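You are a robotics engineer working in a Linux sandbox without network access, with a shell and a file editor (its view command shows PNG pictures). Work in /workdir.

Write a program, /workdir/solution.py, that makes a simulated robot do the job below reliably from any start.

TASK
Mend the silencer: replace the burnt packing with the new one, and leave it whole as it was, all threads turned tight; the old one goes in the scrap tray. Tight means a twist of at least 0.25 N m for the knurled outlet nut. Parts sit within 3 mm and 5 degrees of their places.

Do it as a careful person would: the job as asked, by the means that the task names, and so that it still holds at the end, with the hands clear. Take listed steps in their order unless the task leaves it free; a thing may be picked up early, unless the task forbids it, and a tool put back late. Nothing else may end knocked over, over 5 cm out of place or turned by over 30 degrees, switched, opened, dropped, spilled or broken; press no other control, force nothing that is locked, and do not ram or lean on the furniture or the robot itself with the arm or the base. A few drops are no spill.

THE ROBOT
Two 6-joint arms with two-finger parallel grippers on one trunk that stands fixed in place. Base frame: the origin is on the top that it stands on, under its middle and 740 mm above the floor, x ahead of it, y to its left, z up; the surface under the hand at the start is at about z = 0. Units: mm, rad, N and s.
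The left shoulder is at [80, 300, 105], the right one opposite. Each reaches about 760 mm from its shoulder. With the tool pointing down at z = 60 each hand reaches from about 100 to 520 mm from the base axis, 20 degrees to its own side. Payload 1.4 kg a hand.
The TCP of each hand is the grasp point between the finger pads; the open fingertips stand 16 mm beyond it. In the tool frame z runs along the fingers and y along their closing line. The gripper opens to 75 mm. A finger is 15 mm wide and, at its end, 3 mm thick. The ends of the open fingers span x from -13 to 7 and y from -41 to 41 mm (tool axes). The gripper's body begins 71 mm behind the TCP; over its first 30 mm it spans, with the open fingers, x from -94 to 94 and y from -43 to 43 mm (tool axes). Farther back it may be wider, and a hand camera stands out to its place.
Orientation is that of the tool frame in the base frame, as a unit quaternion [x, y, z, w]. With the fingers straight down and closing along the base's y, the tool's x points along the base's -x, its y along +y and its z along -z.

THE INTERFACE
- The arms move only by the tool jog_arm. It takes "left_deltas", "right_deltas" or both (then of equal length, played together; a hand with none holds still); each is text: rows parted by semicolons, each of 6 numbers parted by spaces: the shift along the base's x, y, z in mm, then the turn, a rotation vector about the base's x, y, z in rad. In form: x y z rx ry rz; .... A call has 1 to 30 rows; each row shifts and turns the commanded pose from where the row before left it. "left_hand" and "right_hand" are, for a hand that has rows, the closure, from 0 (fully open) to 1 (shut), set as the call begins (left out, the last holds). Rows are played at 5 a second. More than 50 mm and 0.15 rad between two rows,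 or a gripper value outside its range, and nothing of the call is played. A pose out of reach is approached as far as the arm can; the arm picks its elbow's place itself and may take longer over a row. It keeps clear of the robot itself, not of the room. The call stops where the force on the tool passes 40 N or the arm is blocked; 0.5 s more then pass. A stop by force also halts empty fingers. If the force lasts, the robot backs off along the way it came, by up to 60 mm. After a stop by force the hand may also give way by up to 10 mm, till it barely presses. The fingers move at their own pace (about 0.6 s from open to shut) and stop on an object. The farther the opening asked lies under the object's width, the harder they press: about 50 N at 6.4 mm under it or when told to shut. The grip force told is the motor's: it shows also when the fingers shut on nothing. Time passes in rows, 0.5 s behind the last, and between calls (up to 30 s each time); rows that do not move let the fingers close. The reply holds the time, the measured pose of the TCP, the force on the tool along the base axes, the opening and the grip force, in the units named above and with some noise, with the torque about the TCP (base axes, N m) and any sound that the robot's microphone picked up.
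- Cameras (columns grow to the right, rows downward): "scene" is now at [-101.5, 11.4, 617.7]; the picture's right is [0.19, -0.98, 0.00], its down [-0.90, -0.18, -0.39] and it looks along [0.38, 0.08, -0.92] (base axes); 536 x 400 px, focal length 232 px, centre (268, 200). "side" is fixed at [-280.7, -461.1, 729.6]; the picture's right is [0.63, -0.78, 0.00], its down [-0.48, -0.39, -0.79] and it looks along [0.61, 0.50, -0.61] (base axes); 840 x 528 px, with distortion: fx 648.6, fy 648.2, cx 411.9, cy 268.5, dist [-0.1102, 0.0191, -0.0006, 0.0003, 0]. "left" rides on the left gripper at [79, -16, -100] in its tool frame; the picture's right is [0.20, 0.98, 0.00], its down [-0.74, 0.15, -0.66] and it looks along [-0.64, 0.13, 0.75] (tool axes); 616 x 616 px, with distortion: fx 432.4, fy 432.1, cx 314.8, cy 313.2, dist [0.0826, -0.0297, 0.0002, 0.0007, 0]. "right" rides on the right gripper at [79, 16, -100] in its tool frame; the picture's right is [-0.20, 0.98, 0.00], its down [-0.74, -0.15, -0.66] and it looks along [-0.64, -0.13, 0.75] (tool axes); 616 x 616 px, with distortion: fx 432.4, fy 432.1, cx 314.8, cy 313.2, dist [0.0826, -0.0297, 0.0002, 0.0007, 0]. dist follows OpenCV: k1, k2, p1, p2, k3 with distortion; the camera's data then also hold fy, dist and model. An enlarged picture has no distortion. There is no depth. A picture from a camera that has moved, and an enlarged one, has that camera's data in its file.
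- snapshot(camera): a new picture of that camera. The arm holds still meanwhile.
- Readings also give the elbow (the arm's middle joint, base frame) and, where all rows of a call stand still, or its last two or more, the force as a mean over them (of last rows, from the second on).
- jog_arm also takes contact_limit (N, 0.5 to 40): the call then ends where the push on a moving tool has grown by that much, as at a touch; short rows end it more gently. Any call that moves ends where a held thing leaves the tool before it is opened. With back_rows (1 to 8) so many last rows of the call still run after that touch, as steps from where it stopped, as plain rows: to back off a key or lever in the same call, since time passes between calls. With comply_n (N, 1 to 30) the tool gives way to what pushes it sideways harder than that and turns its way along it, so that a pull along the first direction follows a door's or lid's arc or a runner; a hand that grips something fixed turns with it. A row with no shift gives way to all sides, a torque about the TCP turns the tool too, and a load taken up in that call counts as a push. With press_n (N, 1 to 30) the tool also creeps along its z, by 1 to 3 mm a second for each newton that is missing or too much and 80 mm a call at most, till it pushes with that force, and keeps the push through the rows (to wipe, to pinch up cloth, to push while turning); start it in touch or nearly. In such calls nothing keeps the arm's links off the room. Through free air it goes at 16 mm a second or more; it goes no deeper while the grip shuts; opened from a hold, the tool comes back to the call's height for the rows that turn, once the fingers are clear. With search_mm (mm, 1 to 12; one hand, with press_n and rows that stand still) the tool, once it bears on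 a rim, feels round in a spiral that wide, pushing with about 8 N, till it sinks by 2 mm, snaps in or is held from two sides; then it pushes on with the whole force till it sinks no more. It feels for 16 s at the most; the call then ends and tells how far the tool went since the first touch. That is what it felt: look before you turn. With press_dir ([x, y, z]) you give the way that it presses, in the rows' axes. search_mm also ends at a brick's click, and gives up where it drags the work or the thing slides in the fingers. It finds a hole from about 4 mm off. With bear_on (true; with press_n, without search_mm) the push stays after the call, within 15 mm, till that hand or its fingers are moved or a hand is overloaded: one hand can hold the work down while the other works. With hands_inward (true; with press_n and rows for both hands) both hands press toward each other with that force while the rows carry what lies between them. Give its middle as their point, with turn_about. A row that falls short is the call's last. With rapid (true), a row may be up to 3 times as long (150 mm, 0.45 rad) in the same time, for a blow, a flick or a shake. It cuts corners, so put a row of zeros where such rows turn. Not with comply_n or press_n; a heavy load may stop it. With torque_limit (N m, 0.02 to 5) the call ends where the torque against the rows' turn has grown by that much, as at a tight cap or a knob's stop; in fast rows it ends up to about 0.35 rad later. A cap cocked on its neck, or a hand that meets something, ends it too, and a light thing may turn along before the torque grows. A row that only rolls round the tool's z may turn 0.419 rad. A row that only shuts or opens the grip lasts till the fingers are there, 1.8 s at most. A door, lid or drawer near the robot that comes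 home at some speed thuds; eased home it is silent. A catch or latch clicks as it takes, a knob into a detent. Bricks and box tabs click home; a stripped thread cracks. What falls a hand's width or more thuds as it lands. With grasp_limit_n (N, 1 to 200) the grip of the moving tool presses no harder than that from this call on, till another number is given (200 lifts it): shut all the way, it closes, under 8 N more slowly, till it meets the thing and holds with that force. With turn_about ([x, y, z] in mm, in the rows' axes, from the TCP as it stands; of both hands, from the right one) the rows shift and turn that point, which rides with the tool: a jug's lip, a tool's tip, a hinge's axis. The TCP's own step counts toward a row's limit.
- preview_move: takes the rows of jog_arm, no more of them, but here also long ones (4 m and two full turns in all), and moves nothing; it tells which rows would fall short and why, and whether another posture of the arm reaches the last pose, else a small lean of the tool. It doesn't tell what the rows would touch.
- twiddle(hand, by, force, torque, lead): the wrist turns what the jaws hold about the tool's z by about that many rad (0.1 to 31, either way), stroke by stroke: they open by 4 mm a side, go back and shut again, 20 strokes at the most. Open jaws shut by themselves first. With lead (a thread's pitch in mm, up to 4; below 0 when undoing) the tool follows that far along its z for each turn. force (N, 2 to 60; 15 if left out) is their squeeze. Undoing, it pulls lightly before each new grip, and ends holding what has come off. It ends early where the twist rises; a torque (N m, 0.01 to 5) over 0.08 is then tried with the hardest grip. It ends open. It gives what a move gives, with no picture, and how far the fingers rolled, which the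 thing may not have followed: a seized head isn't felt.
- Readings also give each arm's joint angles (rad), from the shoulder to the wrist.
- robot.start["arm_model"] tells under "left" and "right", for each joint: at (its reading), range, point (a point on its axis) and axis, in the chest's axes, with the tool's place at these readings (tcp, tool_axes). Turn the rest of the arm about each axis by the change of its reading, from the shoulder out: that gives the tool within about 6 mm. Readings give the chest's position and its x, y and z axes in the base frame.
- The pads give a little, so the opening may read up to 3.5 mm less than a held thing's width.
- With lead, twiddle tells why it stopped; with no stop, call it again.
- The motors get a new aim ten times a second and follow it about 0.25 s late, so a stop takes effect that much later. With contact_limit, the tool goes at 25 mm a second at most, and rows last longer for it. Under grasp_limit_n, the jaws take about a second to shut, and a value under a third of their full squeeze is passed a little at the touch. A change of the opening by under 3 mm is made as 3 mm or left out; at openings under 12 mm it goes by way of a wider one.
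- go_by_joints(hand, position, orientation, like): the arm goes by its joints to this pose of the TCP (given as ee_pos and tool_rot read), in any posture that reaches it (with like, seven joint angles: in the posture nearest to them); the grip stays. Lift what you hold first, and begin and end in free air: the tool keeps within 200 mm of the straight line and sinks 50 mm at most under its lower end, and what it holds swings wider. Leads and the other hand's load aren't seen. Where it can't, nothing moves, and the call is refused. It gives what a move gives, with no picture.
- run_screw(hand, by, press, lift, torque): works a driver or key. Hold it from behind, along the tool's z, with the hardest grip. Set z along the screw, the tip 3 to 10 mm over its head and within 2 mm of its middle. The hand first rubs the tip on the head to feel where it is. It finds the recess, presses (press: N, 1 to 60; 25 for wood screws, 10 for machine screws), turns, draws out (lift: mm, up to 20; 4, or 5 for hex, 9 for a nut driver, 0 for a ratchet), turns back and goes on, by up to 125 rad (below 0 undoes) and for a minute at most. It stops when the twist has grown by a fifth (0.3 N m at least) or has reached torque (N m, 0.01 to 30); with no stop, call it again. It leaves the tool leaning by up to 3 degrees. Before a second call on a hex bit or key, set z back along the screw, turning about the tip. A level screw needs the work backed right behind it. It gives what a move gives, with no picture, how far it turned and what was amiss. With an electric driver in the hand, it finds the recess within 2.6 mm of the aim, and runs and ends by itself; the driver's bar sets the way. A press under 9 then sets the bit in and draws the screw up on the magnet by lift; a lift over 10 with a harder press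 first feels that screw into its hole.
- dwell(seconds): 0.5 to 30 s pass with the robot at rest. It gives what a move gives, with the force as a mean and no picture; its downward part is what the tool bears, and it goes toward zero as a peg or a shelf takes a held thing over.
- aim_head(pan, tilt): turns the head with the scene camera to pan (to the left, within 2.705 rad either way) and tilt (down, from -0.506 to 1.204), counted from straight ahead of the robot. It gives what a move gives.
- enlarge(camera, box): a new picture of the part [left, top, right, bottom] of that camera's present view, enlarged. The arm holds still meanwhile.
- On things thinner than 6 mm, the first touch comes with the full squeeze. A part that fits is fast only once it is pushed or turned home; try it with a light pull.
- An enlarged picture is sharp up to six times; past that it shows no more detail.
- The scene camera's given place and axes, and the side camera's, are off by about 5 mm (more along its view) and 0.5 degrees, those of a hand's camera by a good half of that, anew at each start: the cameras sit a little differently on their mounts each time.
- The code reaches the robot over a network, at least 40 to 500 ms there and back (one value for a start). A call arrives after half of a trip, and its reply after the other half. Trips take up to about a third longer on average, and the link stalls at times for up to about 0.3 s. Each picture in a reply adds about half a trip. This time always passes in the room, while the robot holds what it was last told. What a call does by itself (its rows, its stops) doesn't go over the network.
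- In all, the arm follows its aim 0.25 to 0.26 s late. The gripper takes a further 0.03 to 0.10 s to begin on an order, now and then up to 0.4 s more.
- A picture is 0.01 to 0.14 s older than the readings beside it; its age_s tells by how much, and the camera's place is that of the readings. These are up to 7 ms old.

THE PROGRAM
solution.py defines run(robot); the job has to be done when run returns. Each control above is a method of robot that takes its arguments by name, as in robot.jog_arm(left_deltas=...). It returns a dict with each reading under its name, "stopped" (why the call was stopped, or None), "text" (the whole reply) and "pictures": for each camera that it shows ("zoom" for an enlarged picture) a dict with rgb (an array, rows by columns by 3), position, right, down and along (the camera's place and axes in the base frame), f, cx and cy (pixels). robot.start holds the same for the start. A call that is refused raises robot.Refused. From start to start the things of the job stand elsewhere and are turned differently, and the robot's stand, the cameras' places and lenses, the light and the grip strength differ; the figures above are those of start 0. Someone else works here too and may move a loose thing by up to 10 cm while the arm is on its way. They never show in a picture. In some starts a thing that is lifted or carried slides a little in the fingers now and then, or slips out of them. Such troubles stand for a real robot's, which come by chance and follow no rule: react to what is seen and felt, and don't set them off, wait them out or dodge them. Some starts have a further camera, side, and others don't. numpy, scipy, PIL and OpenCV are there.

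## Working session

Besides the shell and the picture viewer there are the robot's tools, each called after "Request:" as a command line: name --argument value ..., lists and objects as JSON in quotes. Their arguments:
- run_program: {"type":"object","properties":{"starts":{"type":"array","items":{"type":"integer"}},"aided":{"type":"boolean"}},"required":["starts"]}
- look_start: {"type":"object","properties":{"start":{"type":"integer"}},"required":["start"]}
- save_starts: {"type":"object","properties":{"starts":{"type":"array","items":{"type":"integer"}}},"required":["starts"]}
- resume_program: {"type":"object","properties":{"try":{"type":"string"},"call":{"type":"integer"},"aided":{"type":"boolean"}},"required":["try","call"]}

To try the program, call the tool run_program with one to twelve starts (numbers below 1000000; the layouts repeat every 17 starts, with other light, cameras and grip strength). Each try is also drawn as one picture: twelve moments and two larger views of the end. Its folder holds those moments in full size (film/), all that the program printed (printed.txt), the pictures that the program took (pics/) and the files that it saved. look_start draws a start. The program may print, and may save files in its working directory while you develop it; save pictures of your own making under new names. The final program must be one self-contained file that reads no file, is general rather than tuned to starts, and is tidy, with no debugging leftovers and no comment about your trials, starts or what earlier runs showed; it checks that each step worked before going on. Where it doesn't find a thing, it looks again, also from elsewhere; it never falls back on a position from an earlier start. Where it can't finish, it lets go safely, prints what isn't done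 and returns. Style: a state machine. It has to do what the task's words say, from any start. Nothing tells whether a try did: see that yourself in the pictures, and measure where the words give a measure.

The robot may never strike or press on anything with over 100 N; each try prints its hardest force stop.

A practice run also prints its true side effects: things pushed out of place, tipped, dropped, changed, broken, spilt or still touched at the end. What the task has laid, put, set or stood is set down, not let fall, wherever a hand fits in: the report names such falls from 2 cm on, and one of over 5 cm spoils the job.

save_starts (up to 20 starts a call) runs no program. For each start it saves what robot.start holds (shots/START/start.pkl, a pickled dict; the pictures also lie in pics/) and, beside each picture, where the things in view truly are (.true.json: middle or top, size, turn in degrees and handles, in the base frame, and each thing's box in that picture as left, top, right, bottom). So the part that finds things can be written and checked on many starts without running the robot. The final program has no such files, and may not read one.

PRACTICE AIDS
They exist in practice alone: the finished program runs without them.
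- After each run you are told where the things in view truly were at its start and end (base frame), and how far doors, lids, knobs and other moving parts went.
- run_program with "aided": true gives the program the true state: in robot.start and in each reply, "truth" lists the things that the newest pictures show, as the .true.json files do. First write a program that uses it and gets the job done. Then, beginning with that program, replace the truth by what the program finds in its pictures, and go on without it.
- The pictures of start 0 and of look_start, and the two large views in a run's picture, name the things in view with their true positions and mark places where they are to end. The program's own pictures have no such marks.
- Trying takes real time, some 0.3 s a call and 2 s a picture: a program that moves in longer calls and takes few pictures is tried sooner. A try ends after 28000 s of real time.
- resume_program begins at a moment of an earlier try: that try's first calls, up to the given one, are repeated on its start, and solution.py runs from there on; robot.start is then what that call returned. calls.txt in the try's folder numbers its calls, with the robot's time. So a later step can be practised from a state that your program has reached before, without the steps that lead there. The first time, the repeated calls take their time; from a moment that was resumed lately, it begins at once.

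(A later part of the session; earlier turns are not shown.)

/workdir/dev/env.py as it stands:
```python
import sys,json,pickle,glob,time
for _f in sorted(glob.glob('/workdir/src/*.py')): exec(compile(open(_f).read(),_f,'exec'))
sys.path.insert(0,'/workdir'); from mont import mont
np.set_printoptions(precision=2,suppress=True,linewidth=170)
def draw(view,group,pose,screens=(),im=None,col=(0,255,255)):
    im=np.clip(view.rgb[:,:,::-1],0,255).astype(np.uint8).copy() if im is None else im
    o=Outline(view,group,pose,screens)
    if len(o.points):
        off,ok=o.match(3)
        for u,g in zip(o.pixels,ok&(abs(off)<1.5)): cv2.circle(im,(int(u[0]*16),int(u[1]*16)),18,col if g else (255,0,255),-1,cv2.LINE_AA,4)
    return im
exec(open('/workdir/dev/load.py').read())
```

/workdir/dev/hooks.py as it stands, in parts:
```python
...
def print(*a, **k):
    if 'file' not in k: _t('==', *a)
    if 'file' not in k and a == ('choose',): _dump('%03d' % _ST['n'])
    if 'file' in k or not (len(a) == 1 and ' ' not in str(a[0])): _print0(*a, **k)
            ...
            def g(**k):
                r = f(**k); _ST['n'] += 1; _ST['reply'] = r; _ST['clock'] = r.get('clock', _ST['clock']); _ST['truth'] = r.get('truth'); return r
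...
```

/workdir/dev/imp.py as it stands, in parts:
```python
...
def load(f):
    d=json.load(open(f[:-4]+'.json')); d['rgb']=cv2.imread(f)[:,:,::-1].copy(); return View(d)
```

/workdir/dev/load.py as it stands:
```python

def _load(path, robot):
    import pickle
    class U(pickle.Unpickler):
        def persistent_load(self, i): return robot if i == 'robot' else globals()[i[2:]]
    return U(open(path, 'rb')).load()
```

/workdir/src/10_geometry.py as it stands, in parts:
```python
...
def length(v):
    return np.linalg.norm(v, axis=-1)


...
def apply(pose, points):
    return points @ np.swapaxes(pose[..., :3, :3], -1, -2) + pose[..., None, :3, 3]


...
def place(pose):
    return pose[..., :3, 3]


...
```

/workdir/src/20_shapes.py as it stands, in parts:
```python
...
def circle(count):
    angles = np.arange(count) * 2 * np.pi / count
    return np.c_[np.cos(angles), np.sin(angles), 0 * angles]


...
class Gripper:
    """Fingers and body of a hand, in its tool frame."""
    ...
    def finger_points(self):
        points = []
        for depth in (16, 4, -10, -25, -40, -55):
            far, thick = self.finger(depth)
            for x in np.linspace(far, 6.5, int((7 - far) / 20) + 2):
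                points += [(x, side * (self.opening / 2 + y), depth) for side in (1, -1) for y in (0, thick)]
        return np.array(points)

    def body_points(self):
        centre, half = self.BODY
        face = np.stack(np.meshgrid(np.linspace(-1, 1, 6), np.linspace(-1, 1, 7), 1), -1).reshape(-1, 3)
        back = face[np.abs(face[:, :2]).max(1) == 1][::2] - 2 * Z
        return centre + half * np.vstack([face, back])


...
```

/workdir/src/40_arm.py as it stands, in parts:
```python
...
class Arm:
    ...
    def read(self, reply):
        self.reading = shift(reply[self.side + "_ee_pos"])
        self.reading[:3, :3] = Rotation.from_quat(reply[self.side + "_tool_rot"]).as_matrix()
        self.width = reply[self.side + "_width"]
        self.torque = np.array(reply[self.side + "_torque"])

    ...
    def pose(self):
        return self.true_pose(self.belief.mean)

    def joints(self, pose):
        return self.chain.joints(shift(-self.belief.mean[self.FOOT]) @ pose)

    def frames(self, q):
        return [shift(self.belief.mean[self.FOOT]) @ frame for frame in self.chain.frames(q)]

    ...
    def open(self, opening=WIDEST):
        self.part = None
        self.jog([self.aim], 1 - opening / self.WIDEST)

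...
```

```bash
cd /workdir && cat > /tmp/t10.py <<'E'
exec(open('/workdir/dev/env.py').read())
from collections import Counter
from scipy.optimize import least_squares
J=_load('runs/017_start11/job_crash.pkl',None);S=J.scene;a=S.arms[1]
out=pickle.load(open('runs/019_start11/probe.pkl','rb'))
print(Counter(w[:50] for k,w,Q in out))
bad=np.array([Q[k] for k,w,Q in out if 'robot' in w]); good=np.vstack([Q[:k if k is not None else 30][-6:] for k,w,Q in out if k is None or k>0])
def seg(p,a,b):
    w=b-a;s=np.clip(((p-a[:,None])*w[:,None]).sum(-1)/(w*w).sum(-1)[:,None],0,1);return length(p-a[:,None]-s[...,None]*w[:,None])
def feats(q):
    fr=a.chain.frames(q);T=fr[6];g=Gripper(75);n=len(q);B=lambda v:np.tile(np.array(v,float),(n,1))
    parts={'tip':apply(T,g.finger_points()[g.finger_points()[:,2]>-20]),'fing':apply(T,g.finger_points()),'body':apply(T,g.body_points()),'cam':apply(T,np.array([[79,16,-100.]])),'tcp':place(T)[:,None],'mid':apply(T,np.array([[-44,0,-86.]]))}
    sol={'axis':(B([0,0,-20]),B([0,0,60])),'mast':(B([0,0,80]),B([-190,0,480])),'foot':(B(a.chain.foot),B(a.chain.foot+60*Z)),'upper':(place(fr[1]),place(fr[2]))}
    return {p+'-'+s:seg(parts[p],*sol[s]).min(1) for p in parts for s in sol}
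G=feats(good);Bd=feats(bad);print(len(good),len(bad))
for k in G: print(k,'good min %.0f p1 %.0f p5 %.0f'%(G[k].min(),*np.percentile(G[k],[1,5])),'explains',(Bd[k]<G[k].min()+6).sum())
# greedy cover
left=np.ones(len(bad),bool);lost=np.zeros(len(good),bool)
for _ in range(6):
    best=max(((((Bd[k]<t)&left).sum()-0.6*((G[k]<t)&~lost).sum(),k,t) for k in G for t in range(20,170,2)))
    _,k,t=best;left&=~(Bd[k]<t);lost|=G[k]<t;print(k,t,'left',left.sum(),'lost',lost.sum())
print({k:int(v[0]) for k,v in feats(a.chain.joints(a.reading)[None]).items()})
E
python3 /tmp/t10.py
```

```text
Counter({"the arm would meet the robot's body": 135, '': 125})
1559 135
tip-axis good min 34 p1 41 p5 53 explains 16
tip-mast good min 32 p1 37 p5 48 explains 20
tip-foot good min 57 p1 75 p5 90 explains 2
tip-upper good min 47 p1 53 p5 65 explains 13
fing-axis good min 34 p1 41 p5 51 explains 21
fing-mast good min 27 p1 34 p5 43 explains 29
fing-foot good min 57 p1 74 p5 85 explains 2
fing-upper good min 42 p1 50 p5 58 explains 21
body-axis good min 30 p1 49 p5 69 explains 4
body-mast good min 24 p1 30 p5 39 explains 34
body-foot good min 31 p1 74 p5 93 explains 0
body-upper good min 33 p1 42 p5 55 explains 4
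cam-axis good min 66 p1 90 p5 134 explains 1
cam-mast good min 37 p1 65 p5 86 explains 2
cam-foot good min 88 p1 105 p5 123 explains 1
cam-upper good min 49 p1 58 p5 69 explains 4
tcp-axis good min 60 p1 75 p5 88 explains 4
tcp-mast good min 55 p1 73 p5 85 explains 2
tcp-foot good min 93 p1 106 p5 123 explains 3
tcp-upper good min 63 p1 84 p5 106 explains 2
mid-axis good min 103 p1 114 p5 128 explains 7
mid-mast good min 80 p1 92 p5 105 explains 6
mid-foot good min 116 p1 149 p5 166 explains 0
mid-upper good min 99 p1 111 p5 129 explains 1
body-mast 30 left 99 lost 17
fing-upper 48 left 79 lost 23
tip-mast 32 left 70 lost 24
cam-mast 36 left 68 lost 24
tip-axis 34 left 67 lost 24
tcp-mast 54 left 66 lost 24
{'tip-axis': 94, 'tip-mast': 107, 'tip-foot': 126, 'tip-upper': 132, 'fing-axis': 94, 'fing-mast': 107, 'fing-foot': 99, 'fing-upper': 92, 'body-axis': 133, 'body-mast': 129, 'body-foot': 95, 'body-upper': 79, 'cam-axis': 154, 'cam-mast': 130, 'cam-foot': 227, 'cam-upper': 190, 'tcp-axis': 131, 'tcp-mast': 137, 'tcp-foot': 178, 'tcp-upper': 176, 'mid-axis': 201, 'mid-mast': 200, 'mid-foot': 165, 'mid-upper': 146}
```

```bash
cd /workdir && cat >> /tmp/t10.py <<'E'
left=(Bd['body-mast']>=30)&(Bd['fing-upper']>=48)&(Bd['tip-mast']>=32)
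def allp(q):
    T=a.chain.frames(q)[6];g=Gripper(75);return apply(T,np.vstack([g.finger_points(),g.body_points(),[[79,16,-100.]]]))
Pg,Pb=allp(good),allp(bad[left]);s11=allp(a.chain.joints(a.reading)[None])
im=np.full((2,700,900,3),255,np.uint8)
for v,(i,j) in enumerate(((1,0),(1,2))):
    def px(p): return (int(300-p[i]*1.5),int(500-p[j]*1.5))
    for P in Pg:
        for p in P:
            if (v==0 and p[2]<70) or (v==1 and abs(p[0]-60)<50): cv2.circle(im[v],px(p),1,(150,220,150),-1)
    for P in Pb:
        for p in P:
            if (v==0 and p[2]<70) or (v==1 and abs(p[0]-60)<50): cv2.circle(im[v],px(p),1,(0,0,255),-1)
    for p in s11[0]: cv2.circle(im[v],px(p),2,(255,0,0),-1)
    cv2.circle(im[v],px(a.chain.foot),5,(0,0,0),-1);cv2.circle(im[v],px(0*Z),5,(0,0,0),-1)
cv2.imwrite('view/a.png',np.hstack(im))
T=a.chain.pose(bad[left])
for q,t in list(zip(bad[left],T))[:30]: print(q.round(1),place(t).round(0))
E
python3 /tmp/t10.py | tail -30
```

```text
[ 1.3  0.1  1.9  1.6 -0.3 -1.4] [  90. -152.   44.]
[ 0.6 -0.9  2.4  1.3 -0.3 -1.6] [ 174. -201.   65.]
[ 0.8 -0.4  2.2  1.4 -0.2 -0.9] [ 142. -209.   60.]
[1.5 0.  1.7 1.2 0.2 1.1] [ 79. -11.  71.]
[ 1.8 -0.3  2.1  1.3  0.  -0. ] [  38. -150.   63.]
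[ 1.1 -0.   2.   1.6 -0.2  0.4] [  74. -179.   71.]
[ 0.8 -0.8  2.3  1.3 -0.1 -1.1] [ 175. -211.   66.]
[ 1.8 -0.2  1.8  1.5  0.2 -0.7] [ 64. -90. 107.]
[ 1.4 -0.6  2.2  1.4  0.3 -0.3] [ 133. -184.   94.]
[ 1.   0.1  2.2  1.2 -0.7  0.6] [  22. -124.   38.]
[ 1.1  0.   2.   1.6 -0.2  0.2] [  70. -189.   77.]
[ 1.4 -0.2  2.1  1.4  0.2  0.9] [  76. -160.   44.]
[ 1.4 -0.6  2.3  1.4 -0.  -1.6] [ 126. -165.   53.]
[-0.3 -0.7  2.4  1.2 -0.3  0.6] [ 193. -260.   50.]
[ 0.5 -0.5  2.2  1.1  0.  -0.2] [ 234. -223.   63.]
[ 1.3  0.5  1.5  1.7 -0.5 -0.5] [ 59. -52.  49.]
[ 1.8 -0.2  1.9  1.4 -0.  -0.6] [  37. -122.   89.]
[ 1.6  0.1  1.7  1.3  0.  -1.2] [107.  -9.  57.]
[ 1.3  0.1  1.8  1.2 -0.3  0.1] [ 62. -41.  61.]
[ 1.4  0.3  1.6  1.4 -0.2 -0.1] [ 83. -52.  41.]
[ 1.9 -0.3  2.2  1.3  0.1 -0.7] [  63. -152.   40.]
[ 1.5 -0.6  2.2  1.2 -0.1 -0. ] [  52. -131.   90.]
[-0.3 -0.   2.1  1.5 -0.6 -0.2] [ 180. -239.   65.]
[-0.2 -0.4  2.1  1.4 -0.1 -0.2] [ 198. -326.   78.]
[ 1.3 -0.3  2.1  1.5  0.2 -0.4] [ 136. -209.   74.]
[ 0.7 -1.3  2.7  0.9 -0.6 -1.1] [ 148. -139.   58.]
[ 1.5 -0.   2.   1.6 -0.2 -1.5] [  78. -146.   45.]
[ 0.7 -0.3  2.3  1.5 -0.7  0.7] [  21. -154.   88.]
[ 1.6 -0.2  1.9  1.3 -0.3 -1.3] [ 46. -45.  86.]
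[ 1.8 -0.2  1.8  1.5  0.2  0. ] [  48. -120.  111.]
```

View /workdir/view/a.png

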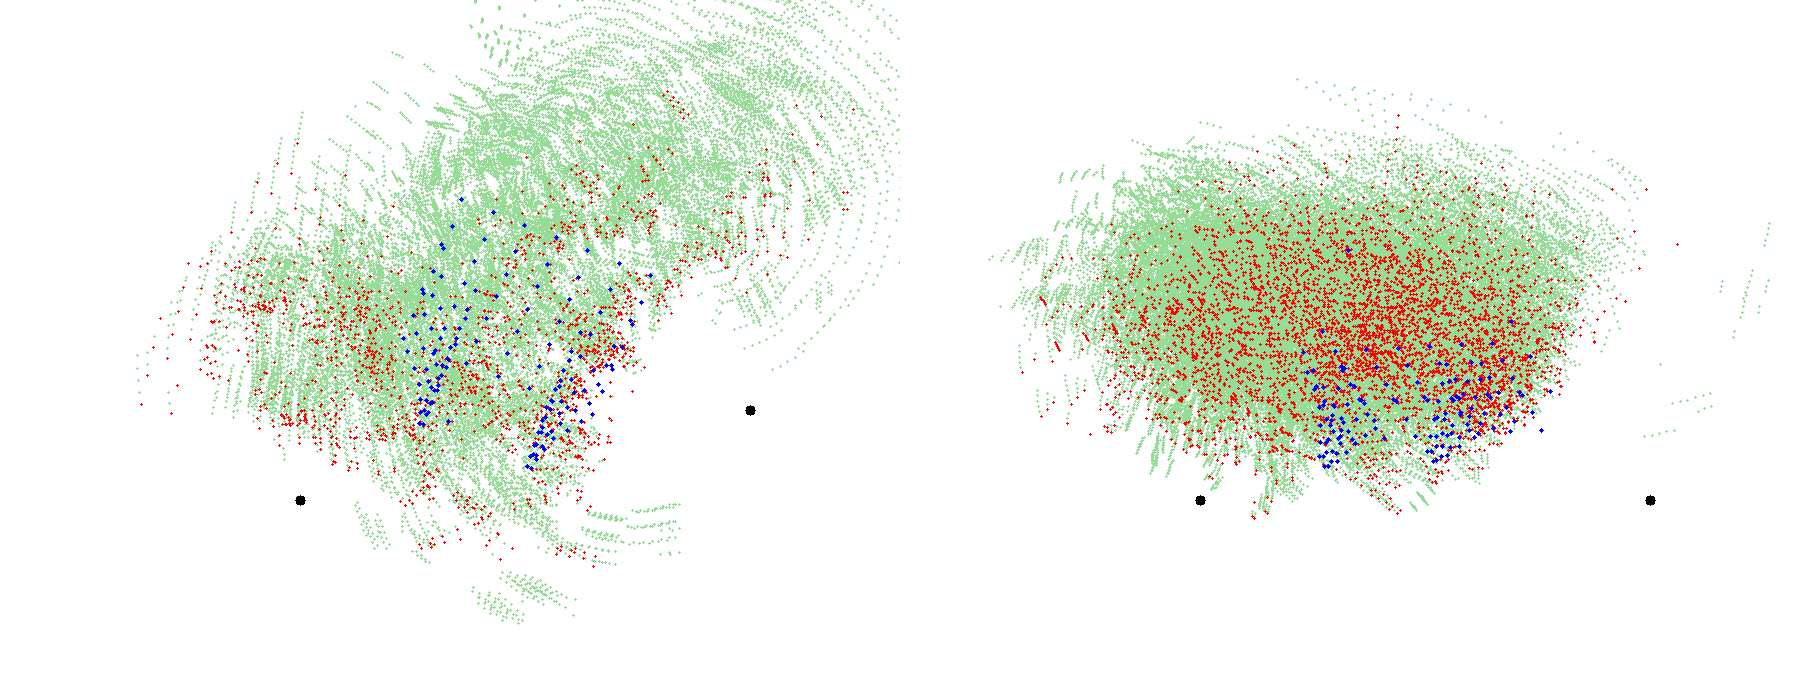

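```bash
cd /workdir && python3 - <<'E'
s=open('/tmp/t10.py').read()
s=s[:s.index('def feats')]
s+='''
C=np.stack(np.meshgrid(np.arange(-140,101,15.),np.arange(-105,106,15.),np.arange(-160,41,15.)),-1).reshape(-1,3)
def feats(q):
    fr=a.chain.frames(q);T=fr[6];n=len(q);B=lambda v:np.tile(np.array(v,float),(n,1));P=apply(T,C);Pm=apply(T,C*[1,-1,1]);f=a.chain.foot
    sol={'axis':(B([0,0,-20]),B([0,0,60])),'mast':(B([0,0,80]),B([-190,0,480])),'foot':(B(f),B(f+60*Z)),'foot2':(B(f),B(f+10*Z)),'sh':(place(fr[1]),place(fr[1])+Z),'upper':(place(fr[1]),place(fr[2])),'plate':(B(f-70*Y),B(f+70*Y))}
    return {s:np.minimum(seg(P,*v),seg(Pm,*v)) for s,v in sol.items()}
G=feats(good);Bd=feats(bad);left=np.ones(len(bad),bool);lost=np.zeros(len(good),bool);s11=feats(a.chain.joints(a.reading)[None])
for _ in range(7):
    best=(-1,)
    for k in G:
        for t in range(20,170,3):
            sc=(Bd[k][left]<t).sum(0)-0.5*(G[k][~lost]<t).sum(0);i=sc.argmax()
            if sc[i]>best[0]: best=(sc[i],k,t,i)
    _,k,t,i=best;left&=~(Bd[k][:,i]<t);lost|=G[k][:,i]<t;print(k,t,C[i],'left',left.sum(),'lost',lost.sum(),'s11',s11[k][0,i].round())
'''
open('/tmp/t11.py','w').write(s)
E
python3 /tmp/t11.py
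```

```text
Counter({"the arm would meet the robot's body": 135, '': 125})
mast 50 [-80. -45. -70.] left 107 lost 6 s11 206.0
upper 101 [-20. -15. -70.] left 82 lost 32 s11 133.0
mast 50 [ -5. -30. -10.] left 70 lost 33 s11 126.0
axis 71 [-20. -45. -40.] left 59 lost 42 s11 140.0
plate 65 [ -5. -30.  20.] left 53 lost 42 s11 90.0
sh 44 [ 10. -45.   5.] left 48 lost 42 s11 148.0
mast 29 [ -80.  -75. -100.] left 42 lost 46 s11 216.0
```

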